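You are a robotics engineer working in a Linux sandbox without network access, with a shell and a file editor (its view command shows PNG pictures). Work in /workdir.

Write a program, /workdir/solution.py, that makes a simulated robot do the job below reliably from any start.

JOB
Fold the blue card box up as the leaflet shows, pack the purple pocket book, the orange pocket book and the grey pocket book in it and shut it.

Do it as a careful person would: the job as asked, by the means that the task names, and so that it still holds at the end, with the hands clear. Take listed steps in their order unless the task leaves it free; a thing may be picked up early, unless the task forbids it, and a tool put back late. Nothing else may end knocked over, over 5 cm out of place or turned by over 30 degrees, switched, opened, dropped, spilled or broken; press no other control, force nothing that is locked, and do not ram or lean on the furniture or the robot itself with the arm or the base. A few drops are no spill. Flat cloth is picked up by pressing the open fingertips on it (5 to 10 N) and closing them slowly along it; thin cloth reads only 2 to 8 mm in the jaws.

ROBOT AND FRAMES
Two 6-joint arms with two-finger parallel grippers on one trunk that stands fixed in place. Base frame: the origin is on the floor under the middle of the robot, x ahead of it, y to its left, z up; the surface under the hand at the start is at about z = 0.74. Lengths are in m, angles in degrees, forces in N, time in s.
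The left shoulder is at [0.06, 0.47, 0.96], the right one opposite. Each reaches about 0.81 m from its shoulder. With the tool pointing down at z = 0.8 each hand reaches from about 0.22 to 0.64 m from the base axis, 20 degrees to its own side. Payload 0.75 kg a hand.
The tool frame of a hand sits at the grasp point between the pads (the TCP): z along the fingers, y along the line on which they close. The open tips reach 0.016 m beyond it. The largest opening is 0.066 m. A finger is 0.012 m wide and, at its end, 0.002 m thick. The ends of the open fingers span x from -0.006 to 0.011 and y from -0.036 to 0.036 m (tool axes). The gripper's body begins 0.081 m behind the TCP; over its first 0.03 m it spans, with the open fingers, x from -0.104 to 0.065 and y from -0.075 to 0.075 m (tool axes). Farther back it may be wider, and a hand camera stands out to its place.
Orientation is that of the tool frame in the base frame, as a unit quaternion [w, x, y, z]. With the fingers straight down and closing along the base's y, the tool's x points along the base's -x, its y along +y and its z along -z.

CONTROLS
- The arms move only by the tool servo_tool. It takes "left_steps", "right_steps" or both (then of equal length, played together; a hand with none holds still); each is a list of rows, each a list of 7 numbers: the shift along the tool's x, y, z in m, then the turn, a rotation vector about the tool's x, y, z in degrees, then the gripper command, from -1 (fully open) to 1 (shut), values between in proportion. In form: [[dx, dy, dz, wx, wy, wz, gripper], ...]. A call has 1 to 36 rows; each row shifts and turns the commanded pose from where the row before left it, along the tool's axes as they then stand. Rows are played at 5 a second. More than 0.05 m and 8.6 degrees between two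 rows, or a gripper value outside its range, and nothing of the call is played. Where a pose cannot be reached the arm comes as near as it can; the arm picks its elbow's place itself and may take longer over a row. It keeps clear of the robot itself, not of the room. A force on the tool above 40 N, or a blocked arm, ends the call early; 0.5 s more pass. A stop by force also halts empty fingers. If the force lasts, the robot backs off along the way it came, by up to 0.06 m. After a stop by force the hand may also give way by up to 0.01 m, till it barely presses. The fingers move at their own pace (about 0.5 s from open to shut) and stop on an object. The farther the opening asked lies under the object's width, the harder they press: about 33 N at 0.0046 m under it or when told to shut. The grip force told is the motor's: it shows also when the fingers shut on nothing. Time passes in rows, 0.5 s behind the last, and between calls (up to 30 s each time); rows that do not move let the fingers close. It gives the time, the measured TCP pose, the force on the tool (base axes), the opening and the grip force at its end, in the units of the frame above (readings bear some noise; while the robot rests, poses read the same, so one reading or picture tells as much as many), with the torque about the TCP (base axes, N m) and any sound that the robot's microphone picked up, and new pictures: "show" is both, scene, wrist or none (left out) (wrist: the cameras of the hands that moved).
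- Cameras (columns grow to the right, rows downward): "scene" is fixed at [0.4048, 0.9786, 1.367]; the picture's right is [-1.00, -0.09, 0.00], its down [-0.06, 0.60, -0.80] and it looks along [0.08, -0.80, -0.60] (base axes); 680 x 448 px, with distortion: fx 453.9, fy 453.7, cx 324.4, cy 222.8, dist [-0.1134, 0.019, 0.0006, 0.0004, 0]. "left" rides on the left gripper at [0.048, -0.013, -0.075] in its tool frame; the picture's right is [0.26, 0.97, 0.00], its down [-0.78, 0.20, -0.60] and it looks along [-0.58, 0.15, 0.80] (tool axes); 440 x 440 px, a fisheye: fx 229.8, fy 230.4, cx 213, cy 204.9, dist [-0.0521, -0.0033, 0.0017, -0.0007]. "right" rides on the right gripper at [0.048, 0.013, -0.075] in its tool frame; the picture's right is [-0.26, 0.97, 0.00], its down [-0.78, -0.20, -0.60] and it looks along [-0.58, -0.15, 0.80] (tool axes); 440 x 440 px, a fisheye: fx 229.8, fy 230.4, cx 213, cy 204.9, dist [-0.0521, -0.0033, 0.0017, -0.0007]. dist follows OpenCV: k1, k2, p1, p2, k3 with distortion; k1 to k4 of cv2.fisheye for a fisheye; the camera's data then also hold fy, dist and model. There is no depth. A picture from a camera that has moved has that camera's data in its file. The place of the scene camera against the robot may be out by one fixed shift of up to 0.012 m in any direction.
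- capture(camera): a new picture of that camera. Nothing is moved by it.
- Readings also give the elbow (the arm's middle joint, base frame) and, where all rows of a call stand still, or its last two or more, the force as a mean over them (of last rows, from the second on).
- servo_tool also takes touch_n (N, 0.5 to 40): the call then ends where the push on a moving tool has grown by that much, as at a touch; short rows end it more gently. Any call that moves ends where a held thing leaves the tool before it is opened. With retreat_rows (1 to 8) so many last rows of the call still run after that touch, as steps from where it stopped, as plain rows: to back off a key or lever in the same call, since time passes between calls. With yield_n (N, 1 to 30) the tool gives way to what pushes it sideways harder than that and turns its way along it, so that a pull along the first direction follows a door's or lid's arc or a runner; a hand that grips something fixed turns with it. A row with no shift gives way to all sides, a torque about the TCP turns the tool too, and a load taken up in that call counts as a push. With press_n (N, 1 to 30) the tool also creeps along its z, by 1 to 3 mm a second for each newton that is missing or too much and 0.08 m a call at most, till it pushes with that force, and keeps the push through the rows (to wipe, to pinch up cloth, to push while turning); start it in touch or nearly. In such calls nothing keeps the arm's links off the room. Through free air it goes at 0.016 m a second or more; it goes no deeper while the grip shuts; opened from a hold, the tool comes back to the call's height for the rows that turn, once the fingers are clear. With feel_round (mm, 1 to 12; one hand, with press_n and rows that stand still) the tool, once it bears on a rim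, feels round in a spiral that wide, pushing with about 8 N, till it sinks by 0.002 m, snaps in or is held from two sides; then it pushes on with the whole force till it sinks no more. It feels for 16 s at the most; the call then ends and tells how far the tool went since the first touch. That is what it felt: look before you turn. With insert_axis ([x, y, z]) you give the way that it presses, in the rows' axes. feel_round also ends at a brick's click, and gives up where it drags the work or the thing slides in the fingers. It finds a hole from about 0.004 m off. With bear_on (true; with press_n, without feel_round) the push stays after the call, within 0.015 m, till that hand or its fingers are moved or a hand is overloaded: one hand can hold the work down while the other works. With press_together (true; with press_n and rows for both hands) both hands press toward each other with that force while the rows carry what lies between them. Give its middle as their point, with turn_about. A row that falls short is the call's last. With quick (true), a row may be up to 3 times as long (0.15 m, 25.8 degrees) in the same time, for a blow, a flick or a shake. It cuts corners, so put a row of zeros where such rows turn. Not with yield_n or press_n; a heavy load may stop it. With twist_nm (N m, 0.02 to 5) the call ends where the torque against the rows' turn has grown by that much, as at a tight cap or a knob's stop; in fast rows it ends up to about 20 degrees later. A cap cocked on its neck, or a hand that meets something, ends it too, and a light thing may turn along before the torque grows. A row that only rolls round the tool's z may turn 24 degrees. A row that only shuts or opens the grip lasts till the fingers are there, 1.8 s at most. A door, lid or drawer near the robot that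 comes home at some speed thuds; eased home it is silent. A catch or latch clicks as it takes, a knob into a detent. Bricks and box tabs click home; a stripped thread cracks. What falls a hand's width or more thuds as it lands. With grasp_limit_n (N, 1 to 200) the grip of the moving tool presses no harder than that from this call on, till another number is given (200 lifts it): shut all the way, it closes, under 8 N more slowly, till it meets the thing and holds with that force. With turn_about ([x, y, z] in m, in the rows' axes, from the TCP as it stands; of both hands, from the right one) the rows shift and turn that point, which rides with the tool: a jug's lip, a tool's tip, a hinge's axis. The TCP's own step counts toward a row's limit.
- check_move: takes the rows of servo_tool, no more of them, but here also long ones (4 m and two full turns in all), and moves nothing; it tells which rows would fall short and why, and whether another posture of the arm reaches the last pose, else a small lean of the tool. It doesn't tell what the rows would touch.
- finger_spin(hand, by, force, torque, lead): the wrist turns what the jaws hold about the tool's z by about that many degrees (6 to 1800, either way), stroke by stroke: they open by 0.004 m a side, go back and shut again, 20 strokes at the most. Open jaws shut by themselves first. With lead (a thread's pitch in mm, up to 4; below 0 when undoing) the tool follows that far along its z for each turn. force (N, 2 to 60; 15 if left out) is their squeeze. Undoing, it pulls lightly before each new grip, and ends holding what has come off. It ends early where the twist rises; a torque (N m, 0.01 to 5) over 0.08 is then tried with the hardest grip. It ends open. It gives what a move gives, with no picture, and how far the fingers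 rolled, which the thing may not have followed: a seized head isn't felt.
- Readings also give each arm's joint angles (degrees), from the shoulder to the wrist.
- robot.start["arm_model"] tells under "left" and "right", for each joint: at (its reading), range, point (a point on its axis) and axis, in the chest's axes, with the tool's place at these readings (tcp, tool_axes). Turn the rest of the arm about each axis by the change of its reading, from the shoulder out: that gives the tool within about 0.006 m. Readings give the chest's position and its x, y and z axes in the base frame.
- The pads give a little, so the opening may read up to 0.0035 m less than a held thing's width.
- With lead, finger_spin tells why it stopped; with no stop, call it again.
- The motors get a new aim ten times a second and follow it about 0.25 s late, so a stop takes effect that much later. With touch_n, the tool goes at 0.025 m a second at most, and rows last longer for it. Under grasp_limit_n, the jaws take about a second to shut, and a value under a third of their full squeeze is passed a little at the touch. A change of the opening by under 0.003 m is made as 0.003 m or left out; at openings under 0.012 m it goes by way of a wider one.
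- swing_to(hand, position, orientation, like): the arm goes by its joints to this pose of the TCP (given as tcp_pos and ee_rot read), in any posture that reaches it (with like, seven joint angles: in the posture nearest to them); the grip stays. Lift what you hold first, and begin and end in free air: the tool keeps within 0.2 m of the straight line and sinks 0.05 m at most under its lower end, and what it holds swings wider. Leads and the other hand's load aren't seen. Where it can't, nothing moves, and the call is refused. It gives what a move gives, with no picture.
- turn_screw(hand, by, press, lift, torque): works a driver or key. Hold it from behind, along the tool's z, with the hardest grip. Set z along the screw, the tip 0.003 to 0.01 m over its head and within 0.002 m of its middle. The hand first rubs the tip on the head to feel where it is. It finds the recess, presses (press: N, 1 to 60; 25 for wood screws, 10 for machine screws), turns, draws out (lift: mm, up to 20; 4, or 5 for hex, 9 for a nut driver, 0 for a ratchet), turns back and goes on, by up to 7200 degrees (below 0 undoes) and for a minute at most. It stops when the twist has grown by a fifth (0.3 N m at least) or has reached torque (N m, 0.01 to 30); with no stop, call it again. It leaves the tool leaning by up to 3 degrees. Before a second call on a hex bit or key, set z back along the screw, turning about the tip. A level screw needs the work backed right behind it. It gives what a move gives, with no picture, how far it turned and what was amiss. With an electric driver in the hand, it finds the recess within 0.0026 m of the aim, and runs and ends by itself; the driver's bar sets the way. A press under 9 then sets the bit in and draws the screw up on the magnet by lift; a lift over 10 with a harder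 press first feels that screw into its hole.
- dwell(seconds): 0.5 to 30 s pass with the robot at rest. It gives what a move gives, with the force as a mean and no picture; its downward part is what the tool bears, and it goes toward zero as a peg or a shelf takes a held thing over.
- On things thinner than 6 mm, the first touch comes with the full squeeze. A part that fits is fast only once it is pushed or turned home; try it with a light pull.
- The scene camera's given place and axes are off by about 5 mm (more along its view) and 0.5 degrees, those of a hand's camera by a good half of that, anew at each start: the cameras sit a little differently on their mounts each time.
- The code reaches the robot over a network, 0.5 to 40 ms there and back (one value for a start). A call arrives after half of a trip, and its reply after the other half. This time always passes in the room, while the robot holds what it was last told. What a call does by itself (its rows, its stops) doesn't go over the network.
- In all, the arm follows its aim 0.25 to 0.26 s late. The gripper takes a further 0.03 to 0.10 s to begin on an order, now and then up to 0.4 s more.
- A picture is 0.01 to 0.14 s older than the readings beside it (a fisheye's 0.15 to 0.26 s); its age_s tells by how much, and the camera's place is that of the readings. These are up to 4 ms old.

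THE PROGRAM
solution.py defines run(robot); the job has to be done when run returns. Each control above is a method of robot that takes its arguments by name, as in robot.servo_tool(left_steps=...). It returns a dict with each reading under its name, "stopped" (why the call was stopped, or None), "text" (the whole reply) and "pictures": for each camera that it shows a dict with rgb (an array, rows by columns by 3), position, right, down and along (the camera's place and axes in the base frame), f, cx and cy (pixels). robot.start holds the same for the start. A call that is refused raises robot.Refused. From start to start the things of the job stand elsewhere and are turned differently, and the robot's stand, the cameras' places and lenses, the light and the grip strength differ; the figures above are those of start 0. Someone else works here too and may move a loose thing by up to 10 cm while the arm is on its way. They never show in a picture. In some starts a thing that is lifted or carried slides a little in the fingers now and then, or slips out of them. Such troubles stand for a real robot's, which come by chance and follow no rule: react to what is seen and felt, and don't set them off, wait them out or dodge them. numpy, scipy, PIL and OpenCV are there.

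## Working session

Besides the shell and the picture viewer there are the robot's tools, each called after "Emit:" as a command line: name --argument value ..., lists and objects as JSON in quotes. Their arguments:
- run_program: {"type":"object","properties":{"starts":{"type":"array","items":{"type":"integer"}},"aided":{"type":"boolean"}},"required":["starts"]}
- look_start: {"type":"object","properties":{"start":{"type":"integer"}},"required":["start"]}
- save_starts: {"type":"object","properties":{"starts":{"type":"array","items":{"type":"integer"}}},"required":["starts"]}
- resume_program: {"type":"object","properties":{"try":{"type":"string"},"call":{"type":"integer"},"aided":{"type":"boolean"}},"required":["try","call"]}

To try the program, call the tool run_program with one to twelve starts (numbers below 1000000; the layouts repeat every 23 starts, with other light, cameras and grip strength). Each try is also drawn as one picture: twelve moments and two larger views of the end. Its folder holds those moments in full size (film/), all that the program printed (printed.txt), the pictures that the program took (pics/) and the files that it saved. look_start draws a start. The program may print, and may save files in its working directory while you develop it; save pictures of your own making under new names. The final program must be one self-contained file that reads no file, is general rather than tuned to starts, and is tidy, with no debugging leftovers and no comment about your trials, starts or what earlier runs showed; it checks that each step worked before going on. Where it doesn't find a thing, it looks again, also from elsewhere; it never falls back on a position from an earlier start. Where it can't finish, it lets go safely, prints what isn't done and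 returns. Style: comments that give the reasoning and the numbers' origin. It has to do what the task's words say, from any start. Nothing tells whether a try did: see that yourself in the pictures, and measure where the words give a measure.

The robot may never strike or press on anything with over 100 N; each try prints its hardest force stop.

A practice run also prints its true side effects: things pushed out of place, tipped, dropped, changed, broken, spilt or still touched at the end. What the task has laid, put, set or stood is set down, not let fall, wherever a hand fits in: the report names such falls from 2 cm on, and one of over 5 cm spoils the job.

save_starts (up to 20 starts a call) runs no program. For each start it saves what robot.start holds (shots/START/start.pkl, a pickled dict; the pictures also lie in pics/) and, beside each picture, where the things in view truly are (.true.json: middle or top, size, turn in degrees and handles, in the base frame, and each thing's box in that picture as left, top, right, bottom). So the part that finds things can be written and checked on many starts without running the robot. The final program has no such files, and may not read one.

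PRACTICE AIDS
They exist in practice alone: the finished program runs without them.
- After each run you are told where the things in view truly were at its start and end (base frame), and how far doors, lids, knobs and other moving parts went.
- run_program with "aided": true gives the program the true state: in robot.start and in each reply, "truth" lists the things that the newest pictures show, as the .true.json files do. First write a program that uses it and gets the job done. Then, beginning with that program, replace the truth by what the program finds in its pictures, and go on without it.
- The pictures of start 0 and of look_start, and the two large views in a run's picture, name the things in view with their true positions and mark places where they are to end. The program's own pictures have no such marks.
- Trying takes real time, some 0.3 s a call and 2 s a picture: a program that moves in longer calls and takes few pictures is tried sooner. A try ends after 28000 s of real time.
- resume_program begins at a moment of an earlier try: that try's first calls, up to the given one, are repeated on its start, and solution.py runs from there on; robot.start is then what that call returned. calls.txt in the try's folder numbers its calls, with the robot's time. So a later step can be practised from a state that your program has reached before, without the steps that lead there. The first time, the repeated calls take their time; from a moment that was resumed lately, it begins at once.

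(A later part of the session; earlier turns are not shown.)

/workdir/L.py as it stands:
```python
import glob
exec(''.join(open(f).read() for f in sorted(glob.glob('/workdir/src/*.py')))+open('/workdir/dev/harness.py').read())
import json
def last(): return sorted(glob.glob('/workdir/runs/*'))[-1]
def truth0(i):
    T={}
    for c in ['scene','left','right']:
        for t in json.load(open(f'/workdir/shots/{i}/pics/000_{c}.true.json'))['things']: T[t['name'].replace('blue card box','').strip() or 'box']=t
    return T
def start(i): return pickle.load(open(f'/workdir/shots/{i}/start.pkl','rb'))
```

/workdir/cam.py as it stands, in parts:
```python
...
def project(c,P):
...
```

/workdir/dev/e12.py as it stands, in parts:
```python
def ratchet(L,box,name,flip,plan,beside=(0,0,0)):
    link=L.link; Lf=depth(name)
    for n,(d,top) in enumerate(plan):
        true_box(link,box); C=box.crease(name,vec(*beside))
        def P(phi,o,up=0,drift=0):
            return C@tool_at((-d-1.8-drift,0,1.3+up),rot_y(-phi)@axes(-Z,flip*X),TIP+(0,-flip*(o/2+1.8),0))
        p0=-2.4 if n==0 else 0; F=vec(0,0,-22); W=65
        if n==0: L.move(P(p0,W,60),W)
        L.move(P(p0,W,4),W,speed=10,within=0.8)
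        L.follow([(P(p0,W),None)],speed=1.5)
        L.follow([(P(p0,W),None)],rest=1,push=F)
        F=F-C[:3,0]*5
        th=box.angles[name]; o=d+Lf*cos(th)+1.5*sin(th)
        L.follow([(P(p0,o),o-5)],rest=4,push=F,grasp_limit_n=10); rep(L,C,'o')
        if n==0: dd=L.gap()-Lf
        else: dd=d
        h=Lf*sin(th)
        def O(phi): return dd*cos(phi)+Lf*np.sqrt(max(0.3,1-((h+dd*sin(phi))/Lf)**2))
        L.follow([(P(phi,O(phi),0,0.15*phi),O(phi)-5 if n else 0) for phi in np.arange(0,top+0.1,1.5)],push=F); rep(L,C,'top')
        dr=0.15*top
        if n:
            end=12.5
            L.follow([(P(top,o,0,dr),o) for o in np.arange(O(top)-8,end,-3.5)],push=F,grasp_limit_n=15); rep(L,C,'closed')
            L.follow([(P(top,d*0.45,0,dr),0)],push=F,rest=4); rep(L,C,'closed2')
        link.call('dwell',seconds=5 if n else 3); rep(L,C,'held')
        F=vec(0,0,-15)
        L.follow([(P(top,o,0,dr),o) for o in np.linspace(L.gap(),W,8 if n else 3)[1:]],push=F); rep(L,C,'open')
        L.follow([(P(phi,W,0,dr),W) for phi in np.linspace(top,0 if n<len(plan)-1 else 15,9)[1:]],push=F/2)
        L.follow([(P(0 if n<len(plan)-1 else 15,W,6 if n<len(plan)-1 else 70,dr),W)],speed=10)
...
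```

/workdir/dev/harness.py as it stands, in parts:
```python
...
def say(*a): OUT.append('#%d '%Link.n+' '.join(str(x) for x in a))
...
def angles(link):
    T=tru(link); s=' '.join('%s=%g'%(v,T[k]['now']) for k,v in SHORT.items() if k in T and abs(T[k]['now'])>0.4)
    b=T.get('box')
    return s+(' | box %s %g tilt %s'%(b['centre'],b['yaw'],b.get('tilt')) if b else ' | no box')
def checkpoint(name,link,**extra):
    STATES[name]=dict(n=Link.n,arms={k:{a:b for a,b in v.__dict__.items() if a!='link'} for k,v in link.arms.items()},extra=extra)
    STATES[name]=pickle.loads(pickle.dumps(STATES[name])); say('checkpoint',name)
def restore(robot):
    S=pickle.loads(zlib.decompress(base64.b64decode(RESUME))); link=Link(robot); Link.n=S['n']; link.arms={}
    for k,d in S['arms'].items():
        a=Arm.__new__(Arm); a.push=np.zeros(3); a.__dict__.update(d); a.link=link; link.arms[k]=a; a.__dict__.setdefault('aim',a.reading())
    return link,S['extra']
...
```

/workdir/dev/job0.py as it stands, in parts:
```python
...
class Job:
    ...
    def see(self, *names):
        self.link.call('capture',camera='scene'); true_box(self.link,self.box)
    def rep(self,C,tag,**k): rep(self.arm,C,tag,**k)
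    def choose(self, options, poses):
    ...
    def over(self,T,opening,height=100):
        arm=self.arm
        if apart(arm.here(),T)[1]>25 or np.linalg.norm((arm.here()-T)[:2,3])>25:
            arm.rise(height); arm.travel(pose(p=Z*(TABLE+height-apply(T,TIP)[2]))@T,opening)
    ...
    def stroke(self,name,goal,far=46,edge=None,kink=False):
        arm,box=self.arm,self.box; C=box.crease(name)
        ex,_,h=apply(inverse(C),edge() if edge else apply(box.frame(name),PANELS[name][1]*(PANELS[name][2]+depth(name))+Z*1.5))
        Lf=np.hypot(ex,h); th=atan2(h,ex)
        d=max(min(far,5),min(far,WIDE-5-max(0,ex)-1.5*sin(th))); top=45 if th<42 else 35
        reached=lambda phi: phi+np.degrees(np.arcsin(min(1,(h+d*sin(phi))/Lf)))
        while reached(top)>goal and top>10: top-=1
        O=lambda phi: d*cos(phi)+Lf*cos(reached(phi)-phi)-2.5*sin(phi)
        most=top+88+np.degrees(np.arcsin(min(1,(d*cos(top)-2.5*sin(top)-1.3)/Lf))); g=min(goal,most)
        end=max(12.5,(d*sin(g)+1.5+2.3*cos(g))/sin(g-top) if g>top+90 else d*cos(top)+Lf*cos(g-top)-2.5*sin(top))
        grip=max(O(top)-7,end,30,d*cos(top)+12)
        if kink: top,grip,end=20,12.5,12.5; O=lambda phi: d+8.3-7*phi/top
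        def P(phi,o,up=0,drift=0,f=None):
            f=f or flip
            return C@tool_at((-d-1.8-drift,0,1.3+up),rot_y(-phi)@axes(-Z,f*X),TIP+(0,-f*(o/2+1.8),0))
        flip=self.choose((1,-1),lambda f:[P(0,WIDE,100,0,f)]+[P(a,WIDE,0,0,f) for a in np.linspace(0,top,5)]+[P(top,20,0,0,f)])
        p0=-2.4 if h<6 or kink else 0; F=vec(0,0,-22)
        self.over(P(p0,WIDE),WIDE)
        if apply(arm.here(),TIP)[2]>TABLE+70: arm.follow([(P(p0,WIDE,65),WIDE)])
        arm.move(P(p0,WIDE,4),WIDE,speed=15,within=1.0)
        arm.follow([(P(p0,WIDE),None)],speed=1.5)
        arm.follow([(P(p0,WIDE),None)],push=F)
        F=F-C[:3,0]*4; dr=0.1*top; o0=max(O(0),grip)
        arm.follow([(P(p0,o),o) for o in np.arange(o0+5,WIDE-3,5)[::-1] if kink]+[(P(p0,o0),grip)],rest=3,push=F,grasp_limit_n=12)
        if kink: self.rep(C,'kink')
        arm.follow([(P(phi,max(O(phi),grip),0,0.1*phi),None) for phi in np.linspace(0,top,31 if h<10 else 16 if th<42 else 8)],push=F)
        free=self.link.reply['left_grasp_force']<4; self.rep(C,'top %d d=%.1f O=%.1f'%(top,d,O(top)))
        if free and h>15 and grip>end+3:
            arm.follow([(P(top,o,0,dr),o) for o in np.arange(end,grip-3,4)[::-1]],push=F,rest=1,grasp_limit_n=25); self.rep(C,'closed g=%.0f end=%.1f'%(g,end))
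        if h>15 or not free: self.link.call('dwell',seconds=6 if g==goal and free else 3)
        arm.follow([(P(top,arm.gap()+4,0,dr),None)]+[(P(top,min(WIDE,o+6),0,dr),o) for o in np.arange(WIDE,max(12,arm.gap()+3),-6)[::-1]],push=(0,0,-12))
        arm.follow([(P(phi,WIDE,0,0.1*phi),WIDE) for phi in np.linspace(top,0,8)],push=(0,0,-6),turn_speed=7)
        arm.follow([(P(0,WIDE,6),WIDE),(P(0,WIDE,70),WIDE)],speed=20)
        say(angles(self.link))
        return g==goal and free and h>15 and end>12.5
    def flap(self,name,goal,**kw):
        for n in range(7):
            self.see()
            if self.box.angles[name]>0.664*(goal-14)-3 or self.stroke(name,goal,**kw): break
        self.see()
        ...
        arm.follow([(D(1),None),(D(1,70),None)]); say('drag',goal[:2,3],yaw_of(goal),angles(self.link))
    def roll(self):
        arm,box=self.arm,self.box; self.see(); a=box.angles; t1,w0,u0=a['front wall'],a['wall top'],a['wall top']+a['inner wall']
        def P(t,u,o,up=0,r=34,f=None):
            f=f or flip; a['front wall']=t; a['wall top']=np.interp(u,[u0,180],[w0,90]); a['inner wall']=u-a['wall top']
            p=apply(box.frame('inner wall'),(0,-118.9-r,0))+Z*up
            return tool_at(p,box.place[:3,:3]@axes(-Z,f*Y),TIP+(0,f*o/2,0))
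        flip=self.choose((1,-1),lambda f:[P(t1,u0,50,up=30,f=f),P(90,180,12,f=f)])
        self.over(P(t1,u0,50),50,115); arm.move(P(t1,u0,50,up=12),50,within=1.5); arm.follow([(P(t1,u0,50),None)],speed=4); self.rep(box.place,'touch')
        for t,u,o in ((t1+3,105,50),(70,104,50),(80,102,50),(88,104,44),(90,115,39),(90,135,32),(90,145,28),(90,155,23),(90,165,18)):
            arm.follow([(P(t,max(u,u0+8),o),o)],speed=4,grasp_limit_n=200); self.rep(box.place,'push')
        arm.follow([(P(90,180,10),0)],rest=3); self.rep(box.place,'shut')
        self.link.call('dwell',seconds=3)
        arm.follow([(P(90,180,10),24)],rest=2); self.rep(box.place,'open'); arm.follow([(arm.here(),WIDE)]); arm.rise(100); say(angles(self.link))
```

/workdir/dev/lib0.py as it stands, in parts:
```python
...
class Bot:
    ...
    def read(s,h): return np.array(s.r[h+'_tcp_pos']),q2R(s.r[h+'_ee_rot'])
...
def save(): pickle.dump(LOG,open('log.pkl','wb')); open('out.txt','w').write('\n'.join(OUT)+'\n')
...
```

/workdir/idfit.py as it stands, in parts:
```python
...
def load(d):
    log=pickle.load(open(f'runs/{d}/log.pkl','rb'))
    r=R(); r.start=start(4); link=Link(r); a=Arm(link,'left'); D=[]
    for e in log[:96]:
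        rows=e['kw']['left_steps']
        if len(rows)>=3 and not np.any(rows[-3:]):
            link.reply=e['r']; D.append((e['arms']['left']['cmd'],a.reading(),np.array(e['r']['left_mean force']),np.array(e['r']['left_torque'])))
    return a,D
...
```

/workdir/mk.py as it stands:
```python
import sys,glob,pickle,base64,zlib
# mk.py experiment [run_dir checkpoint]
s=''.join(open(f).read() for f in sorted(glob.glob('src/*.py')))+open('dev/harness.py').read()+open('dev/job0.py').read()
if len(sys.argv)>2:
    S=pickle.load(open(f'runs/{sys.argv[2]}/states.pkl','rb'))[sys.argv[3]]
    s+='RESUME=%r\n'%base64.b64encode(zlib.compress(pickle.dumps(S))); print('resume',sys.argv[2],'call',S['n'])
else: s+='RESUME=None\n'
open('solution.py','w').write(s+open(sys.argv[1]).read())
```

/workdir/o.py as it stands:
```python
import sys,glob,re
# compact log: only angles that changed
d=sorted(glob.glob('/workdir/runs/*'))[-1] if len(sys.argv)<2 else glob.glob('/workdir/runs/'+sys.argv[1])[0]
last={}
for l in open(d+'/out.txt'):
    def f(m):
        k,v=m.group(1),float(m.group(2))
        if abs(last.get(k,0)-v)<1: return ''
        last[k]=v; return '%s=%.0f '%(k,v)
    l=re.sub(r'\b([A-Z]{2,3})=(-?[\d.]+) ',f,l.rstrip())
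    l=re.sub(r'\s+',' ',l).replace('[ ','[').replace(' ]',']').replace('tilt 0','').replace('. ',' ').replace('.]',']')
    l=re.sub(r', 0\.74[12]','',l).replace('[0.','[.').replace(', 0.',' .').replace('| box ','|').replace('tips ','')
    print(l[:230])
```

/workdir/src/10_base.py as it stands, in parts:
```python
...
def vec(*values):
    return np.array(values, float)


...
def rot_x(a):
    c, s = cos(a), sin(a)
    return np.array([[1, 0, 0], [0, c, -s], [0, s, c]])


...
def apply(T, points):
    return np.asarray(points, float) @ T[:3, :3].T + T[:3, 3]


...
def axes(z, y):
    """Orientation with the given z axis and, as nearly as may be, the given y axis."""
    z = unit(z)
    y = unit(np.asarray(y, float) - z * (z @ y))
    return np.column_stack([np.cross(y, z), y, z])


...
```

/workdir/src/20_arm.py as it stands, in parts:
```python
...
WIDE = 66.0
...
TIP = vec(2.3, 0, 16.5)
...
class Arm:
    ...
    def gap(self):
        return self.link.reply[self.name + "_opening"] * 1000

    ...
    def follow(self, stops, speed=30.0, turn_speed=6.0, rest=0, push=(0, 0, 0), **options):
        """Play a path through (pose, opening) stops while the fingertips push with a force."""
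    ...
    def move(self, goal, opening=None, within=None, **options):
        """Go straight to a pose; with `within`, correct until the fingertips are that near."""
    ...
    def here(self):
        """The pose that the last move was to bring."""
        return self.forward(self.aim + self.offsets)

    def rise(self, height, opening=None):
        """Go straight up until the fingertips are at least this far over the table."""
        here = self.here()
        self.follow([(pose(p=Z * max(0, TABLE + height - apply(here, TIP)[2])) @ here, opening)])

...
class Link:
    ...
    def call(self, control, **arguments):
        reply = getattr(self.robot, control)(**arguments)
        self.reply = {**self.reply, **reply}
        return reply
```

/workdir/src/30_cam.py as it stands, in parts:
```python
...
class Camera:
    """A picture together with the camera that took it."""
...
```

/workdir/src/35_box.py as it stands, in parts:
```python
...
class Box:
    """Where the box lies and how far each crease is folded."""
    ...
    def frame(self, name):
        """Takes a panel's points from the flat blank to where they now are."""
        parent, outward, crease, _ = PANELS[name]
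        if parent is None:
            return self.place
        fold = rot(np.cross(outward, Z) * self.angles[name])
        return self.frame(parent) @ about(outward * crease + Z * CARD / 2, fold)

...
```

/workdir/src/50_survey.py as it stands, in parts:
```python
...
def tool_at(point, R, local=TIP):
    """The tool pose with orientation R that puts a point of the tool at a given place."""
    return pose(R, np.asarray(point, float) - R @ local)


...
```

Emit:
resume_program --try "036_start4" --call 169 --aided true

```text
start 4: the program ran to its end; ended at 424 s after 105 calls; force stops 0; side effects: none; picture: runs/043_start4/film.png
truly, at the start (base frame, m): blue card box middle [0.367, 0.157, 0.741], turned -74.0 degrees; purple pocket book middle [0.413, -0.101, 0.748], turned 72.0 degrees; blue card box inside top [0.369, 0.157, 0.743], turned -74.0 degrees; orange pocket book middle [0.335, -0.221, 0.748], turned 152.0 degrees; grey pocket book middle [0.337, -0.456, 0.748], turned 105.0 degrees; blue card box right front ear middle [0.318, 0.006, 0.741], turned to -0.0 degrees (shut 90.0, open 0.0); blue card box right side middle [0.404, 0.031, 0.741], turned to 0.0 degrees (shut 90.0, open 0.0); blue card box front wall middle [0.283, 0.132, 0.741], turned to -0.0 degrees (shut 90.0, open 0.0); blue card box wall top middle [0.256, 0.124, 0.741], turned to -0.0 degrees (shut 90.0, open 0.0); blue card box inner wall middle [0.231, 0.117, 0.741], turned to -0.0 degrees (shut 90.0, open 0.0); blue card box right back ear middle [0.488, 0.056, 0.741], turned to 0.0 degrees (shut 90.0, open 0.0); blue card box back wall middle [0.452, 0.182, 0.741], turned to -0.0 degrees (shut 90.0, open 0.0); blue card box left front ear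 middle [0.244, 0.257, 0.741], turned to -0.0 degrees (shut 90.0, open 0.0); blue card box left side middle [0.33, 0.282, 0.741], turned to 0.0 degrees (shut 90.0, open 0.0); letter i block middle [0.245, -0.217, 0.752], turned -88.0 degrees; blue card box right lid wing middle [0.568, 0.091, 0.741], turned to 0.0 degrees (shut 90.0, open 0.0)
truly, at the end (base frame, m): blue card box middle [0.446, 0.203, 0.742], turned -78.0 degrees; purple pocket book middle [0.413, -0.101, 0.748], turned 72.0 degrees; blue card box inside top [0.448, 0.204, 0.743], turned -78.0 degrees; orange pocket book middle [0.335, -0.221, 0.748], turned 152.0 degrees; grey pocket book middle [0.337, -0.456, 0.748], turned 105.0 degrees; blue card box inner wall middle [0.307, 0.173, 0.742], turned to 0.1 degrees (shut 90.0, open 0.0); blue card box wall top middle [0.333, 0.178, 0.742], turned to 0.2 degrees (shut 90.0, open 0.0); blue card box front wall middle [0.36, 0.184, 0.742], turned to -0.0 degrees (shut 90.0, open 0.0); blue card box right front ear middle [0.4, 0.112, 0.767], turned to 83.3 degrees (shut 90.0, open 0.0); blue card box left front ear middle [0.366, 0.266, 0.767], turned to 81.5 degrees (shut 90.0, open 0.0); blue card box right side middle [0.469, 0.098, 0.766], turned to 86.2 degrees (shut 90.0, open 0.0); blue card box left side middle [0.423, 0.308, 0.766], turned to 87.8 degrees (shut 90.0, open 0.0); blue card box right back ear middle [0.526, 0.137, 0.767], turned to 82.2 degrees (shut 90.0, open 0.0); blue card box left back ear middle [0.492, 0.296, 0.766], turned to 80.5 degrees (shut 90.0, open 0.0); blue card box back wall middle [0.532, 0.222, 0.742], turned to 0.0 degrees (shut 90.0, open 0.0); letter i block middle [0.245, -0.217, 0.752], turned -88.0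 degrees
truly, parts that move: blue card box right front ear turns from 90 (shut) to 0 (open) degrees: -0 at the start, -0 to 83.6 on the way, 83.3 at the end; blue card box right side turns from 90 (shut) to 0 (open) degrees: 0 at the start, 0 to 86.2 on the way, 86.2 at the end; blue card box front wall turns from 90 (shut) to 0 (open) degrees: -0 at the start, -0.1 to 0.8 on the way, -0 at the end; blue card box wall top turns from 90 (shut) to 0 (open) degrees: -0 at the start, -0 to 13.6 on the way, 0.2 at the end; blue card box inner wall turns from 90 (shut) to 0 (open) degrees: -0 at the start, -0 to 12.2 on the way, 0.1 at the end; blue card box right back ear turns from 90 (shut) to 0 (open) degrees: 0 at the start, 0 to 82.5 on the way, 82.2 at the end; blue card box back wall turns from 90 (shut) to 0 (open) degrees: -0 at the start, -0 to -0 on the way, 0 at the end; blue card box left front ear turns from 90 (shut) to 0 (open) degrees: -0 at the start, -0 to 82.1 on the way, 81.5 at the end
```

```bash
cd /workdir && python3 o.py
```

```text
#175 dragged [3.3 -37.1 2.7] [3.9 28.9 2.8] open 66.0 0.3 F [-5 -8 12] LS=88 RS=86 LFE=82 RFE=84 LBE=81 RBE=82 |[.428 .205] -79 
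#176 drag [432 210] -79.0 |[.429 .205] -79 
#188 -1.5 22 12 o59.2 f10 z0.6/-1.0 w0 i0 | o59.2 f10 z0.6/-1.0 w0 i0 | o59.2 f10 z0.7/0.4 w1 i1 | o58.9 f10 z1.0/4.8 w4 i4 | o58.7 f10 z0.9/9.7 w7 i6
#199 -0.5 22 12 o59.2 f10 z1.1/0.4 w1 i0 | o59.2 f10 z1.1/0.4 w1 i0 | o59.1 f10 z1.0/0.8 w1 i1 | o58.9 f9 z1.2/5.2 w4 i3 | o58.7 f10 z1.3/10.0 w6 i6
#211 -2.4 10 6 o58.7 f7 z1.1/-1.4 w1 i1 | o58.7 f6 z1.1/-1.4 w1 i1 | o58.5 f6 z1.2/1.1 w3 i2 | o58.3 f5 z1.5/5.2 w5 i4 | o58.0 f5 z1.5/10.3 w8 i7
#222 -1.5 10 6 o58.9 f7 z1.2/-0.3 w0 i0 | o58.9 f8 z1.2/-0.3 w0 i0 | o58.9 f7 z1.2/1.2 w1 i1 | o58.8 f6 z1.5/5.6 w4 i3 | o58.5 f6 z1.3/10.1 w6 i6
#234 -2.4 10 3 o57.4 f8 z1.2/-1.2 w0 i0 | o52.9 f11 z1.2/-1.0 w1 i0 | o52.9 f3 z1.4/1.1 w2 i1 | o52.8 f4 z1.2/4.6 w4 i3 | o52.6 f2 z1.3/9.5 w7 i6
#246 -1.5 10 3 o57.3 f12 z1.2/-0.2 w0 i0 | o57.1 f3 z1.2/-0.2 w0 i0 | o57.1 f3 z1.2/1.1 w1 i1 | o56.9 f2 z1.5/5.1 w4 i3 | o56.7 f2 z1.4/10.1 w7 i6
#257 -2.4 6 2 o57.8 f4 z1.3/-1.2 w0 i0 | o57.8 f4 z1.3/-1.2 w0 i0 | o57.8 f3 z1.3/1.0 w2 i1 | o57.6 f4 z1.4/5.2 w4 i4 | o57.4 f2 z1.4/10.2 w7 i6
#272 -2.4 10 4 o58.3 f4 z1.1/-1.4 w0 i0 | o58.3 f4 z1.1/-1.4 w0 i0 | o58.3 f4 z1.2/1.1 w2 i2 | o58.2 f4 z1.4/5.2 w4 i4 | o57.9 f2 z1.5/10.5 w8 i7 | o55.2 f4 z1.2/14.6 w10 i9 | o54.8 f3 z1.7/20.4 w14 i12 | o49.6 f0 z2.1/23.6 w0 i0 
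```

```bash
cd /workdir && python3 - <<'E'
s=open('dev/job0.py').read()
s=s.replace("p0=-2.4 if h<6 or kink else 0; F=vec(0,0,-22)","p0=-1.2 if h<6 else 0; F=vec(0,0,-20 if h<10 else -15)")
s=s.replace("""        arm.follow([(P(p0,o),o) for o in np.arange(o0+5,WIDE-3,5)[::-1] if kink]+[(P(p0,o0),grip)],rest=3,push=F,grasp_limit_n=12)
        if kink: self.rep(C,'kink')
""","""        arm.follow([(P(p0,o0),grip)],rest=6,push=F,grasp_limit_n=10); o1=arm.gap()
""")
s=s.replace("        if kink: top,grip,end=20,12.5,12.5; O=lambda phi: d+8.3-7*phi/top\n","")
s=s.replace("'top %d d=%.1f O=%.1f'%(top,d,O(top))","'top %d d=%.1f o0=%.1f/%.1f O=%.1f'%(top,d,o1,O(0),O(top))")
s=s.replace("WIDE-5-max(0,ex)","WIDE-(3.5 if name=='wall top' else 5)-max(0,ex)")
a=s.index("    def roll")
s=s[:a]+'''    def roll(self,lean=20):
        arm,box=self.arm,self.box; self.see(); a=box.angles; t1,w0,u0=a['front wall'],a['wall top'],a['wall top']+a['inner wall']
        def P(t,u,o,l=0,up=0,r=32,f=None):
            f=f or flip; a['front wall']=t; a['wall top']=min(90,u-u0+w0); a['inner wall']=u-a['wall top']
            p=apply(box.frame('inner wall'),(0,-118.9-r,0))+Z*up
            return tool_at(p,box.place[:3,:3]@rot_x(l)@axes(-Z,f*Y),TIP+(0,f*o/2,0))
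        flip=self.choose((1,-1),lambda f:[P(t1,u0,50,lean,up=30,f=f),P(90,180,12,f=f)])
        self.over(P(t1,u0,43,lean),43,115); arm.move(P(t1,u0,43,lean,up=15),43,within=1.5); arm.follow([(P(t1,u0,43,lean),None)],speed=4); self.rep(box.place,'touch')
        for t,u,o,l in ((t1+6,92,43,lean),(70,95,43,lean),(78,93,43,lean),(85,88,43,lean),(90,88,43,lean*.7),(90,100,43,lean*.3),(90,115,39,0),(90,135,32,0),(90,150,25,0),(90,165,18,0)):
            arm.follow([(P(t,max(u,u0+8),o,l),o)],speed=4,grasp_limit_n=200); self.rep(box.place,'push')
        arm.follow([(P(90,180,10),0)],rest=3); self.rep(box.place,'shut')
        self.link.call('dwell',seconds=3)
        arm.follow([(P(90,180,10),24)],rest=2); self.rep(box.place,'open'); arm.follow([(arm.here(),WIDE)]); arm.rise(100); say(angles(self.link))
'''
open('dev/job0.py','w').write(s)
E
cat > dev/e15.py <<'E'
def main(robot):
    link,ex=restore(robot); L=link.arms['left']; J=Job(link,L,Box(ex['box'])); a=J.box.angles
    J.flap('wall top',135,edge=lambda:apply(J.box.frame('inner wall'),(0,-165.3,1.5)),far=36)
    checkpoint('inner',link,box=J.box.place)
    if a['wall top']<70: return
    J.flap('front wall',95,edge=lambda:apply(J.box.frame('front wall'),(0,-113.6,1.5)),far=5)
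    checkpoint('front',link,box=J.box.place)
    if a['front wall']<40: return
    J.roll()
    checkpoint('rolled',link,box=J.box.place)
E
python3 mk.py dev/e15.py 036_start4 ears
```

```text
resume 036_start4 call 169
```

Emit:
resume_program --try "036_start4" --call 169 --aided true

```text
start 4: the program ran to its end; ended at 445 s after 80 calls; force stops 1, the hardest at 40 N; side effects: none; picture: runs/044_start4/film.png
truly, at the start (base frame, m): blue card box middle [0.367, 0.157, 0.741], turned -74.0 degrees; purple pocket book middle [0.413, -0.101, 0.748], turned 72.0 degrees; blue card box inside top [0.369, 0.157, 0.743], turned -74.0 degrees; orange pocket book middle [0.335, -0.221, 0.748], turned 152.0 degrees; grey pocket book middle [0.337, -0.456, 0.748], turned 105.0 degrees; blue card box right front ear middle [0.318, 0.006, 0.741], turned to -0.0 degrees (shut 90.0, open 0.0); blue card box right side middle [0.404, 0.031, 0.741], turned to 0.0 degrees (shut 90.0, open 0.0); blue card box front wall middle [0.283, 0.132, 0.741], turned to -0.0 degrees (shut 90.0, open 0.0); blue card box wall top middle [0.256, 0.124, 0.741], turned to -0.0 degrees (shut 90.0, open 0.0); blue card box inner wall middle [0.231, 0.117, 0.741], turned to -0.0 degrees (shut 90.0, open 0.0); blue card box right back ear middle [0.488, 0.056, 0.741], turned to 0.0 degrees (shut 90.0, open 0.0); blue card box back wall middle [0.452, 0.182, 0.741], turned to -0.0 degrees (shut 90.0, open 0.0); blue card box left front ear middle [0.244, 0.257, 0.741], turned to -0.0 degrees (shut 90.0, open 0.0); blue card box left side middle [0.33, 0.282, 0.741], turned to 0.0 degrees (shut 90.0, open 0.0); letter i block middle [0.245, -0.217, 0.752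], turned -88.0 degrees; blue card box right lid wing middle [0.568, 0.091, 0.741], turned to 0.0 degrees (shut 90.0, open 0.0)
truly, at the end (base frame, m): blue card box middle [0.454, 0.211, 0.742], turned -77.0 degrees; purple pocket book middle [0.413, -0.101, 0.748], turned 72.0 degrees; blue card box inside top [0.456, 0.211, 0.743], turned -77.0 degrees; orange pocket book middle [0.335, -0.221, 0.748], turned 152.0 degrees; grey pocket book middle [0.337, -0.456, 0.748], turned 105.0 degrees; blue card box inner wall middle [0.339, 0.185, 0.771], turned to 15.8 degrees (shut 90.0, open 0.0); blue card box wall top middle [0.343, 0.186, 0.745], turned to 66.5 degrees (shut 90.0, open 0.0); blue card box front wall middle [0.368, 0.191, 0.741], turned to -0.0 degrees (shut 90.0, open 0.0); blue card box right front ear middle [0.409, 0.119, 0.767], turned to 83.1 degrees (shut 90.0, open 0.0); blue card box left front ear middle [0.373, 0.273, 0.767], turned to 81.5 degrees (shut 90.0, open 0.0); blue card box right side middle [0.478, 0.105, 0.766], turned to 86.1 degrees (shut 90.0, open 0.0); blue card box left side middle [0.431, 0.315, 0.766], turned to 87.8 degrees (shut 90.0, open 0.0); blue card box right back ear middle [0.535, 0.145, 0.767], turned to 81.9 degrees (shut 90.0, open 0.0); blue card box left back ear middle [0.5, 0.304, 0.766], turned to 80.2 degrees (shut 90.0, open 0.0); blue card box back wall middle [0.54, 0.23, 0.742], turned to -0.0 degrees (shut 90.0, open 0.0); blue card box lid middle [0.621, 0.248, 0.741], turned to 0.0 degrees (shut 90.0, open 0.0)
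truly, parts that move: blue card box right front ear turns from 90 (shut) to 0 (open) degrees: -0 at the start, -0 to 83.6 on the way, 83.1 at the end; blue card box right side turns from 90 (shut) to 0 (open) degrees: 0 at the start, 0 to 86.2 on the way, 86.1 at the end; blue card box front wall turns from 90 (shut) to 0 (open) degrees: -0 at the start, -1 to 0.8 on the way, -0 at the end; blue card box wall top turns from 90 (shut) to 0 (open) degrees: -0 at the start, -0 to 113.6 on the way, 66.5 at the end; blue card box inner wall turns from 90 (shut) to 0 (open) degrees: -0 at the start, -1.2 to 33.2 on the way, 15.8 at the end; blue card box right back ear turns from 90 (shut) to 0 (open) degrees: 0 at the start, 0 to 82.5 on the way, 81.9 at the end; blue card box back wall turns from 90 (shut) to 0 (open) degrees: -0 at the start, -0 to 0.1 on the way, -0 at the end; blue card box left front ear turns from 90 (shut) to 0 (open) degrees: -0 at the start, -0 to 82.1 on the way, 81.5 at the end
```

```bash
cd /workdir && python3 o.py
```

```text
#179 top 45 d=9.3 o0=61.9/62.5 O=57.6 [26.4 1.7 36.4] [-9.7 1.6 1.3] open 50.4 0.0 F [9 -6 16] LS=88 RS=86 LFE=82 RFE=84 LBE=81 RBE=82 WT=1 IW=1 |[.396 .21] -79 
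#182 |[.396 .211] -79 
#189 top 45 d=9.3 o0=60.7/62.4 O=57.3 [29.3 1.6 41.6] [-10.4 1.8 2.7] open 55.5 7.8 F [9 -7 21] WT=42 IW=15 |[.397 .21] -79 
#193 WT=19 IW=-1 |[.397 .211] -79 
#202 top 45 d=11.5 o0=59.5/62.0 O=53.4 [16.5 1.4 35.6] [-17 1.3 3.3] open 46.5 3.3 F [6 -3 11] WT=47 IW=14 |[.415 .215] -78 
#203 the left arm was stopped in row 8 (left hand): the force on the tool passed its limit at 40 N (the readings are from after the stop); the commanded pose is now the measured one
#218 top 45 d=14.3 o0=57.8/61.8 O=49.3 [18.1 0.9 33.8] [-12.2 1.4 3.3] open 43.0 4.0 F [9 -5 16] WT=49 IW=33 |[.433 .211] -78 
#222 WT=25 IW=15 |[.438 .212] -78 
#229 top 45 d=19.8 o0=46.6/61.6 O=37.6 [2.3 -0.4 23.7] [-19.2 -0.5 2.3] open 30.3 0.1 F [10 -6 15] WT=79 IW=31 |[.444 .212] -77 
#230 closed g=135 end=12.5 [-12 0.4 11.1] [-20.2 0.3 2.8] open 11.7 1.4 F [9 -7 18] WT=104 IW=30 |[.446 .212] -77 
#234 WT=61 IW=16 |[.449 .21] -77 
#243 top 35 d=36.0 o0=42.9/50.0 O=28.1 [-1.6 0.3 25.6] [-35.1 0.3 2.1] open 40.9 0.0 F [10 -7 18] WT=91 IW=21 |[.448 .211] -77 
#244 closed g=135 end=25.7 [-13.8 0.6 17.1] [-34.6 0.6 2.1] open 25.6 0.0 F [10 -8 19] WT=114 IW=26 |[.449 .21] -78 
#248 WT=66 IW=16 |[.454 .211] -77 
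#249 checkpoint inner
```

```bash
cd /workdir && ls runs/044_start4/film; python3 - <<'E'
from PIL import Image
import glob
f=sorted(glob.glob('/workdir/runs/044_start4/film/*'))
print(Image.open(f[0]).size)
E
grep -E "^ *(17[5-9]|20[0-4]) " runs/044_start4/calls.txt | cut -c1-120
```

```text
00_312s.png
01_313s.png
02_331s.png
03_353s.png
04_356s.png
05_372s.png
06_392s.png
07_397s.png
08_420s.png
09_444s.png
10_445s.png
11_445s.png
(640, 400)
175 318.7 s servo_tool
176 319.8 s servo_tool
177 320.6 s servo_tool
178 322.5 s servo_tool
179 329.2 s servo_tool
200 362.1 s servo_tool
201 364.1 s servo_tool
202 368.3 s servo_tool
203 370.3 s servo_tool
204 371.5 s servo_tool
```

View /workdir/runs/044_start4/film.png

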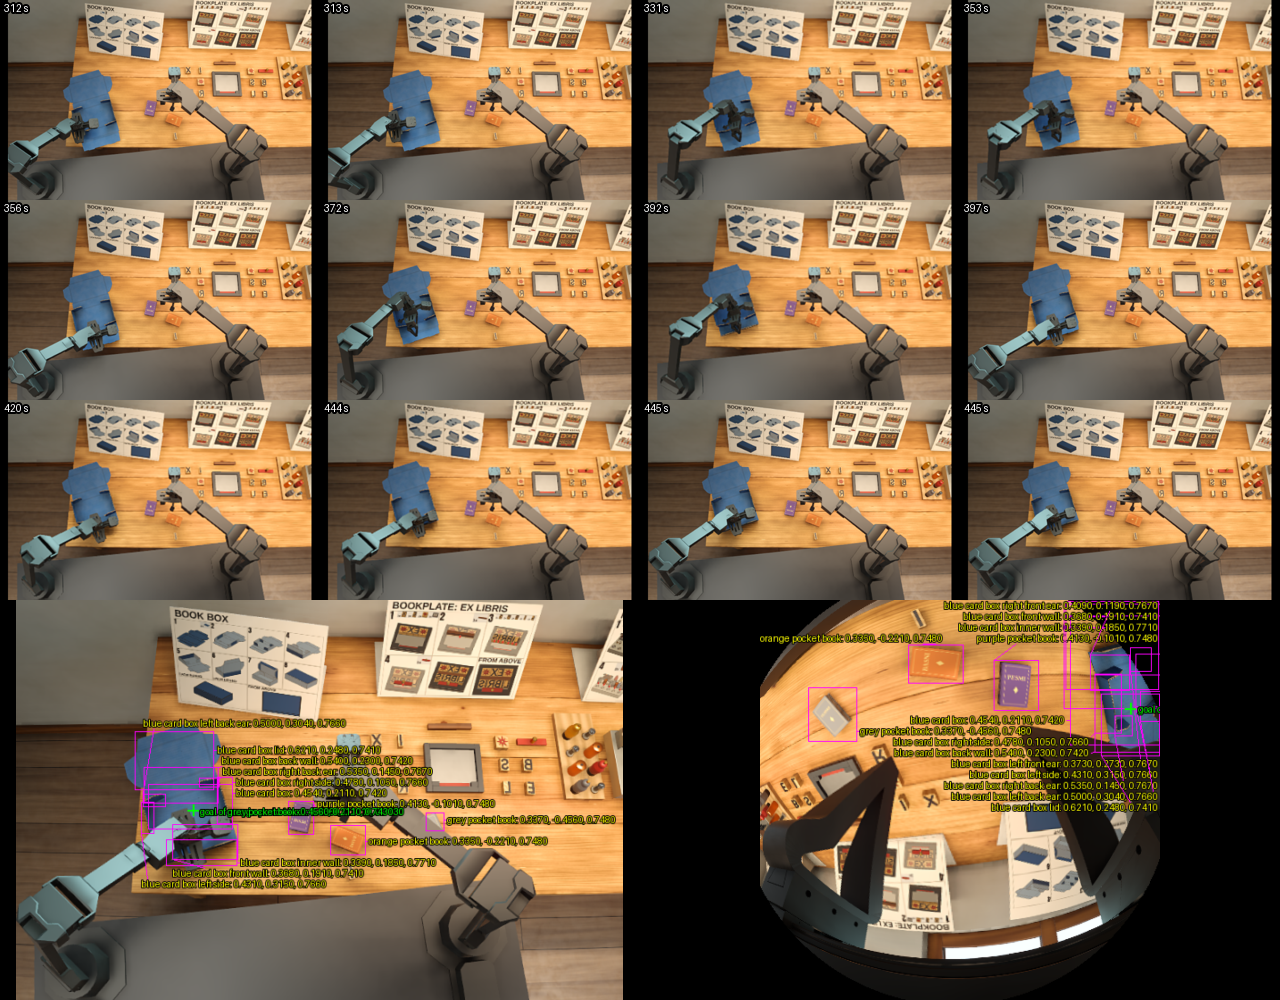

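```bash
cd /workdir && python3 - <<'E'
from L import *
from PIL import Image
ims=[]
for d,k in (('044_start4',1),('036_start4',1),('036_start4',3)):
    Lg=[e for e in pickle.load(open(f'runs/{d}/log.pkl','rb'))]
    idx=[i for i,e in enumerate(Lg) if e['control']=='capture'][k]
    c=Camera(Lg[idx]['r']['pictures']['scene']); r=Lg[idx-1]['r']
    if 'left_tcp_pos' not in r: r=Lg[idx-2]['r']
    u,v=c.project(np.array(r['left_tcp_pos'])*1000+(0,0,50)).astype(int)
    im=Image.fromarray(c.rgb.astype(np.uint8)).crop((u-100,v-100,u+100,v+100)).resize((400,400),Image.BICUBIC)
    ims.append((255*(np.array(im)/255.)**0.55).astype(np.uint8))
Image.fromarray(np.hstack(ims)).save('v/a.png')
E
```

```text
(no output)
```

View /workdir/v/a.png

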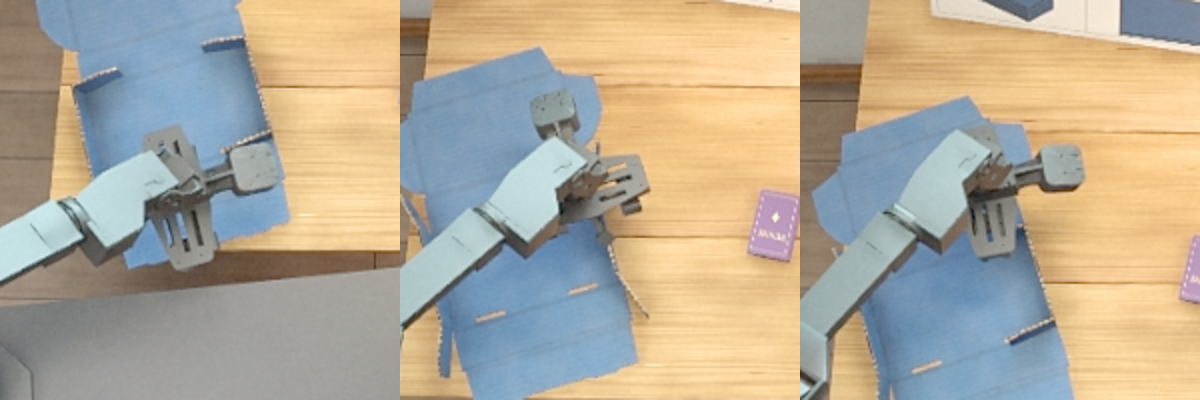

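```bash
cd /workdir && python3 - <<'E'
from L import *
for d,ns in (('044_start4',(178,179,188,189,200,201,202,203,217,218)),('041_start4',(211,212,222,223))):
    for e in pickle.load(open(f'runs/{d}/log.pkl','rb')):
        if e['n'] in ns:
            r=e['r']; T={t['name']:t for t in r['truth']}; print(e['n'],np.delete(r['left_joint angles'],2),'cmd',np.round(e['arms']['left']['cmd']-np.delete(r['left_joint angles'],2),1),r['left_opening'],r['left_grasp_force'],r['left_contact_force'],T['blue card box']['centre'][:2])
E
```

```text
178 [ 54.9  25.6 119.5  -1.   34.7 -23. ] cmd [-0.9  0.4 -0.  -0.1  0.2 -0.4] 0.0619 9.5 [-3.5, 0.6, 15.3] [0.397, 0.21]
179 [ 35.2  43.7  93.9  30.8  79.4 -59.7] cmd [-1.5  0.3 -0.9 -0.8 -0.5 -0.6] 0.0504 0.0 [-9.6, 4.1, 15.9] [0.396, 0.21]
188 [ 55.4  25.4 120.2  -2.2  34.1 -21.7] cmd [-0.9  0.4 -0.   0.   0.1 -0.3] 0.0607 9.0 [-5.7, 2.4, 17.1] [0.396, 0.211]
189 [ 35.5  42.9  94.7  30.4  78.9 -59.8] cmd [-1.6  0.5 -0.8 -0.8 -0.9 -0.6] 0.0555 7.8 [-9.8, 5.1, 20.6] [0.397, 0.21]
200 [ 54.3  25.3 120.   -0.2  34.8 -24.3] cmd [-0.2  0.3  0.5  0.1  0.3 -0.5] 0.0657 0.0 [1.1, -2.8, 15.2] [0.397, 0.211]
201 [ 53.9  25.4 119.8  -0.3  34.8 -24.8] cmd [-0.8  0.2 -0.3 -0.1  0.3 -0.3] 0.0595 8.7 [-4.9, 3.0, 12.2] [0.397, 0.211]
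202 [ 34.2  43.6  93.5  30.2  78.9 -60.1] cmd [-0.9  0.1 -0.5 -0.6 -0.  -0.6] 0.0465 3.3 [-6.0, 2.0, 11.1] [0.415, 0.215]
203 [ 33.8  45.   90.8  30.8  81.3 -59.8] cmd [-1.8  2.1 -1.3 -1.8 -1.9 -1.5] 0.0505 0.2 [2.6, -1.7, 3.1] [0.423, 0.213]
217 [ 50.7  27.8 115.   -1.5  36.6 -25.6] cmd [-0.9  1.5 -0.3  0.3  0.4 -0.1] 0.0578 8.1 [-3.8, 1.2, 13.5] [0.426, 0.211]
218 [ 32.5  46.8  87.   29.6  82.2 -59.2] cmd [-1.5  1.3 -1.1 -0.6 -0.5  0.2] 0.043 4.0 [-9.8, 2.9, 15.6] [0.433, 0.211]
211 [ 52.4  27.5 115.7  -1.5  36.7 -24.2] cmd [-0.9  0.6  0.1  0.  -0.2 -0.6] 0.0445 2.5 [-6.8, 3.0, 20.8] [0.425, 0.209]
212 [ 34.1  45.3  90.2  30.5  79.7 -59.1] cmd [-1.3  0.8 -0.9 -0.8 -0.9 -0.5] 0.0409 9.7 [-12.2, 6.4, 20.8] [0.427, 0.21]
222 [ 51.7  27.8 115.   -1.   37.1 -24.6] cmd [-1.   0.7  0.  -0.  -0.  -0.7] 0.0424 0.0 [-7.0, 3.8, 21.1] [0.428, 0.211]
223 [ 33.   46.3  88.8  31.   80.1 -58.6] cmd [-0.8  0.5 -0.4 -1.  -0.9 -0.8] 0.0339 0.0 [-0.3, 0.0, 5.3] [0.432, 0.212]
```

```bash
cd /workdir && python3 - <<'E'
s=open('dev/job0.py').read()
s=s.replace("F=vec(0,0,-20 if h<10 else -15)","F=vec(0,0,-21)")
s=s.replace("grasp_limit_n=10); o1","grasp_limit_n=9 if h<10 else 6); o1")
s=s.replace("free=self.link.reply['left_grasp_force']<4;","free=arm.gap()<grip+2;")
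s=s.replace("0.1*phi","0.07*phi").replace("dr=0.1*top","dr=0.07*top").replace("grasp_limit_n=25","grasp_limit_n=15")
open('dev/job0.py','w').write(s)
E
cat > dev/e15.py <<'E'
def main(robot):
    link,ex=restore(robot); L=link.arms['left']; J=Job(link,L,Box(ex['box'])); a=J.box.angles
    J.flap('front wall',95,edge=lambda:apply(J.box.frame('front wall'),(0,-115,1.5)),far=5)
    checkpoint('front',link,box=J.box.place)
    if a['front wall']<40: return
    J.roll()
    checkpoint('rolled',link,box=J.box.place)
E
python3 mk.py dev/e15.py 044_start4 inner
```

```text
resume 044_start4 call 249
```

Emit:
resume_program --try "044_start4" --call 249 --aided true

```text
start 4: the program ran to its end; ended at 495 s after 31 calls; force stops 1, the hardest at 40 N; side effects: none; picture: runs/045_start4/film.png
truly, at the start (base frame, m): blue card box middle [0.367, 0.157, 0.741], turned -74.0 degrees; purple pocket book middle [0.413, -0.101, 0.748], turned 72.0 degrees; blue card box inside top [0.369, 0.157, 0.743], turned -74.0 degrees; orange pocket book middle [0.335, -0.221, 0.748], turned 152.0 degrees; grey pocket book middle [0.337, -0.456, 0.748], turned 105.0 degrees; blue card box right front ear middle [0.318, 0.006, 0.741], turned to -0.0 degrees (shut 90.0, open 0.0); blue card box right side middle [0.404, 0.031, 0.741], turned to 0.0 degrees (shut 90.0, open 0.0); blue card box front wall middle [0.283, 0.132, 0.741], turned to -0.0 degrees (shut 90.0, open 0.0); blue card box wall top middle [0.256, 0.124, 0.741], turned to -0.0 degrees (shut 90.0, open 0.0); blue card box inner wall middle [0.231, 0.117, 0.741], turned to -0.0 degrees (shut 90.0, open 0.0); blue card box right back ear middle [0.488, 0.056, 0.741], turned to 0.0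 degrees (shut 90.0, open 0.0); blue card box back wall middle [0.452, 0.182, 0.741], turned to -0.0 degrees (shut 90.0, open 0.0); blue card box left front ear middle [0.244, 0.257, 0.741], turned to -0.0 degrees (shut 90.0, open 0.0); blue card box left side middle [0.33, 0.282, 0.741], turned to 0.0 degrees (shut 90.0, open 0.0); letter i block middle [0.245, -0.217, 0.752], turned -88.0 degrees; blue card box right lid wing middle [0.568, 0.091, 0.741], turned to 0.0 degrees (shut 90.0, open 0.0)
truly, at the end (base frame, m): blue card box middle [0.459, 0.211, 0.742], turned -77.0 degrees; purple pocket book middle [0.413, -0.101, 0.748], turned 72.0 degrees; blue card box inside top [0.461, 0.212, 0.743], turned -77.0 degrees; orange pocket book middle [0.335, -0.221, 0.748], turned 152.0 degrees; grey pocket book middle [0.337, -0.456, 0.748], turned 105.0 degrees; blue card box inner wall middle [0.374, 0.191, 0.798], turned to 15.7 degrees (shut 90.0, open 0.0); blue card box wall top middle [0.361, 0.188, 0.775], turned to 67.0 degrees (shut 90.0, open 0.0); blue card box front wall middle [0.379, 0.192, 0.757], turned to 38.7 degrees (shut 90.0, open 0.0); blue card box right front ear middle [0.416, 0.119, 0.768], turned to 83.7 degrees (shut 90.0, open 0.0); blue card box left front ear middle [0.378, 0.275, 0.769], turned to 81.9 degrees (shut 90.0, open 0.0); blue card box right side middle [0.484, 0.106, 0.766], turned to 84.6 degrees (shut 90.0, open 0.0); blue card box left side middle [0.434, 0.318, 0.766], turned to 83.5 degrees (shut 90.0, open 0.0); blue card box right back ear middle [0.541, 0.146, 0.768], turned to 81.9 degrees (shut 90.0, open 0.0); blue card box left back ear middle [0.504, 0.307, 0.768], turned to 80.1 degrees (shut 90.0,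 open 0.0); blue card box back wall middle [0.545, 0.232, 0.742], turned to 0.0 degrees (shut 90.0, open 0.0); blue card box lid middle [0.626, 0.251, 0.742], turned to -0.0 degrees (shut 90.0, open 0.0)
truly, parts that move: blue card box right front ear turns from 90 (shut) to 0 (open) degrees: -0 at the start, -0 to 86.6 on the way, 83.7 at the end; blue card box right side turns from 90 (shut) to 0 (open) degrees: 0 at the start, 0 to 86.2 on the way, 84.6 at the end; blue card box front wall turns from 90 (shut) to 0 (open) degrees: -0 at the start, -1 to 70.2 on the way, 38.7 at the end; blue card box wall top turns from 90 (shut) to 0 (open) degrees: -0 at the start, -0 to 113.6 on the way, 67 at the end; blue card box inner wall turns from 90 (shut) to 0 (open) degrees: -0 at the start, -1.2 to 33.2 on the way, 15.7 at the end; blue card box right back ear turns from 90 (shut) to 0 (open) degrees: 0 at the start, 0 to 82.5 on the way, 81.9 at the end; blue card box back wall turns from 90 (shut) to 0 (open) degrees: -0 at the start, -0 to 0.1 on the way, 0 at the end; blue card box left front ear turns from 90 (shut) to 0 (open) degrees: -0 at the start, -0 to 86.2 on the way, 81.9 at the end
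```

```bash
cd /workdir && python3 o.py
```

```text
#259 top 45 d=5.0 o0=54.1/56.0 O=52.6 [30.8 -1 37.5] [-4.2 -0.7 2.4] open 49.6 6.5 F [10 -7 21] LS=86 RS=86 LFE=83 RFE=84 LBE=80 RBE=82 FW=50 WT=87 IW=16 |[.454 .21] -77 
#263 LFE=82 FW=23 WT=67 |[.455 .211] -77 
#274 top 45 d=5.0 o0=48.0/51.8 O=46.9 [27.2 -1.2 31.8] [-2.1 -0.8 2.7] open 41.3 5.8 F [11 -8 23] LS=84 RS=85 LFE=86 RFE=86 FW=70 |[.456 .21] -77 
#275 closed g=95 end=34.5 [22.4 2.2 31.7] [-5.7 2.3 3.2] open 40.0 13.6 F [10 -6 26] WT=72 |[.46 .21] -76 
#279 LFE=82 RFE=84 FW=39 WT=67 |[.459 .211] -77 
#280 checkpoint front
```

```bash
cd /workdir && python3 - <<'E'
s=open('dev/job0.py').read()
s=s.replace("grip=max(O(top)-7,end","grip=max(O(top)-12,end")
s=s.replace("return g==goal and free and h>15 and end>12.5","return done")
s=s.replace("        if h>15 or not free: self.link","        done=g==goal and h>15 and end>12.5 and arm.gap()<end+2\n        if h>15 or not free: self.link")
open('dev/job0.py','w').write(s)
E
python3 mk.py dev/e15.py 045_start4 front
```

```text
resume 045_start4 call 280
```

Emit:
resume_program --try "045_start4" --call 280 --aided true

```text
start 4: the program ran to its end; ended at 542 s after 32 calls; force stops 0; side effects: none; picture: runs/046_start4/film.png
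truly, at the start (base frame, m): blue card box middle [0.367, 0.157, 0.741], turned -74.0 degrees; purple pocket book middle [0.413, -0.101, 0.748], turned 72.0 degrees; blue card box inside top [0.369, 0.157, 0.743], turned -74.0 degrees; orange pocket book middle [0.335, -0.221, 0.748], turned 152.0 degrees; grey pocket book middle [0.337, -0.456, 0.748], turned 105.0 degrees; blue card box right front ear middle [0.318, 0.006, 0.741], turned to -0.0 degrees (shut 90.0, open 0.0); blue card box right side middle [0.404, 0.031, 0.741], turned to 0.0 degrees (shut 90.0, open 0.0); blue card box front wall middle [0.283, 0.132, 0.741], turned to -0.0 degrees (shut 90.0, open 0.0); blue card box wall top middle [0.256, 0.124, 0.741], turned to -0.0 degrees (shut 90.0, open 0.0); blue card box inner wall middle [0.231, 0.117, 0.741], turned to -0.0 degrees (shut 90.0, open 0.0); blue card box right back ear middle [0.488, 0.056, 0.741], turned to 0.0 degrees (shut 90.0, open 0.0); blue card box back wall middle [0.452, 0.182, 0.741], turned to -0.0 degrees (shut 90.0, open 0.0); blue card box left front ear middle [0.244, 0.257, 0.741], turned to -0.0 degrees (shut 90.0, open 0.0); blue card box left side middle [0.33, 0.282, 0.741], turned to 0.0 degrees (shut 90.0, open 0.0); letter i block middle [0.245, -0.217, 0.752], turned -88.0 degrees; blue card box right lid wing middle [0.568, 0.091, 0.741], turned to 0.0 degrees (shut 90.0, open 0.0)
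truly, at the end (base frame, m): blue card box middle [0.48, 0.212, 0.742], turned -76.0 degrees; purple pocket book middle [0.413, -0.101, 0.748], turned 72.0 degrees; blue card box inside top [0.482, 0.212, 0.743], turned -76.0 degrees; orange pocket book middle [0.335, -0.221, 0.748], turned 152.0 degrees; grey pocket book middle [0.337, -0.456, 0.748], turned 105.0 degrees; blue card box inner wall middle [0.411, 0.195, 0.794], turned to 67.0 degrees (shut 90.0, open 0.0); blue card box wall top middle [0.389, 0.19, 0.783], turned to 42.4 degrees (shut 90.0, open 0.0); blue card box front wall middle [0.403, 0.193, 0.761], turned to 51.9 degrees (shut 90.0, open 0.0); blue card box left front ear middle [0.401, 0.273, 0.766], turned to 86.5 degrees (shut 90.0, open 0.0); blue card box right front ear middle [0.438, 0.122, 0.766], turned to 86.7 degrees (shut 90.0, open 0.0); blue card box left side middle [0.455, 0.316, 0.766], turned to 88.9 degrees (shut 90.0, open 0.0); blue card box right side middle [0.505, 0.108, 0.766], turned to 89.2 degrees (shut 90.0, open 0.0); blue card box right back ear middle [0.562, 0.149, 0.766], turned to 81.8 degrees (shut 90.0, open 0.0); blue card box left back ear middle [0.525, 0.305, 0.766], turned to 80.1 degrees (shut 90.0, open 0.0); blue card box back wall middle [0.566, 0.233, 0.742], turned to -0.0 degrees (shut 90.0, open 0.0); blue card box lid middle [0.646, 0.253, 0.742], turned to -0.0 degrees (shut 90.0, open 0.0)
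truly, parts that move: blue card box right front ear turns from 90 (shut) to 0 (open) degrees: -0 at the start, -0 to 100.7 on the way, 86.7 at the end; blue card box right side turns from 90 (shut) to 0 (open) degrees: 0 at the start, 0 to 92 on the way, 89.2 at the end; blue card box front wall turns from 90 (shut) to 0 (open) degrees: -0 at the start, -0 to 90.6 on the way, 51.9 at the end; blue card box wall top turns from 90 (shut) to 0 (open) degrees: -0 at the start, -0 to 89.3 on the way, 42.4 at the end; blue card box inner wall turns from 90 (shut) to 0 (open) degrees: -0 at the start, -0 to 118.7 on the way, 67 at the end; blue card box right back ear turns from 90 (shut) to 0 (open) degrees: 0 at the start, 0 to 81.9 on the way, 81.8 at the end; blue card box back wall turns from 90 (shut) to 0 (open) degrees: -0 at the start, -0.3 to -0 on the way, -0 at the end; blue card box left front ear turns from 90 (shut) to 0 (open) degrees: -0 at the start, -0 to 102.4 on the way, 86.5 at the end
```

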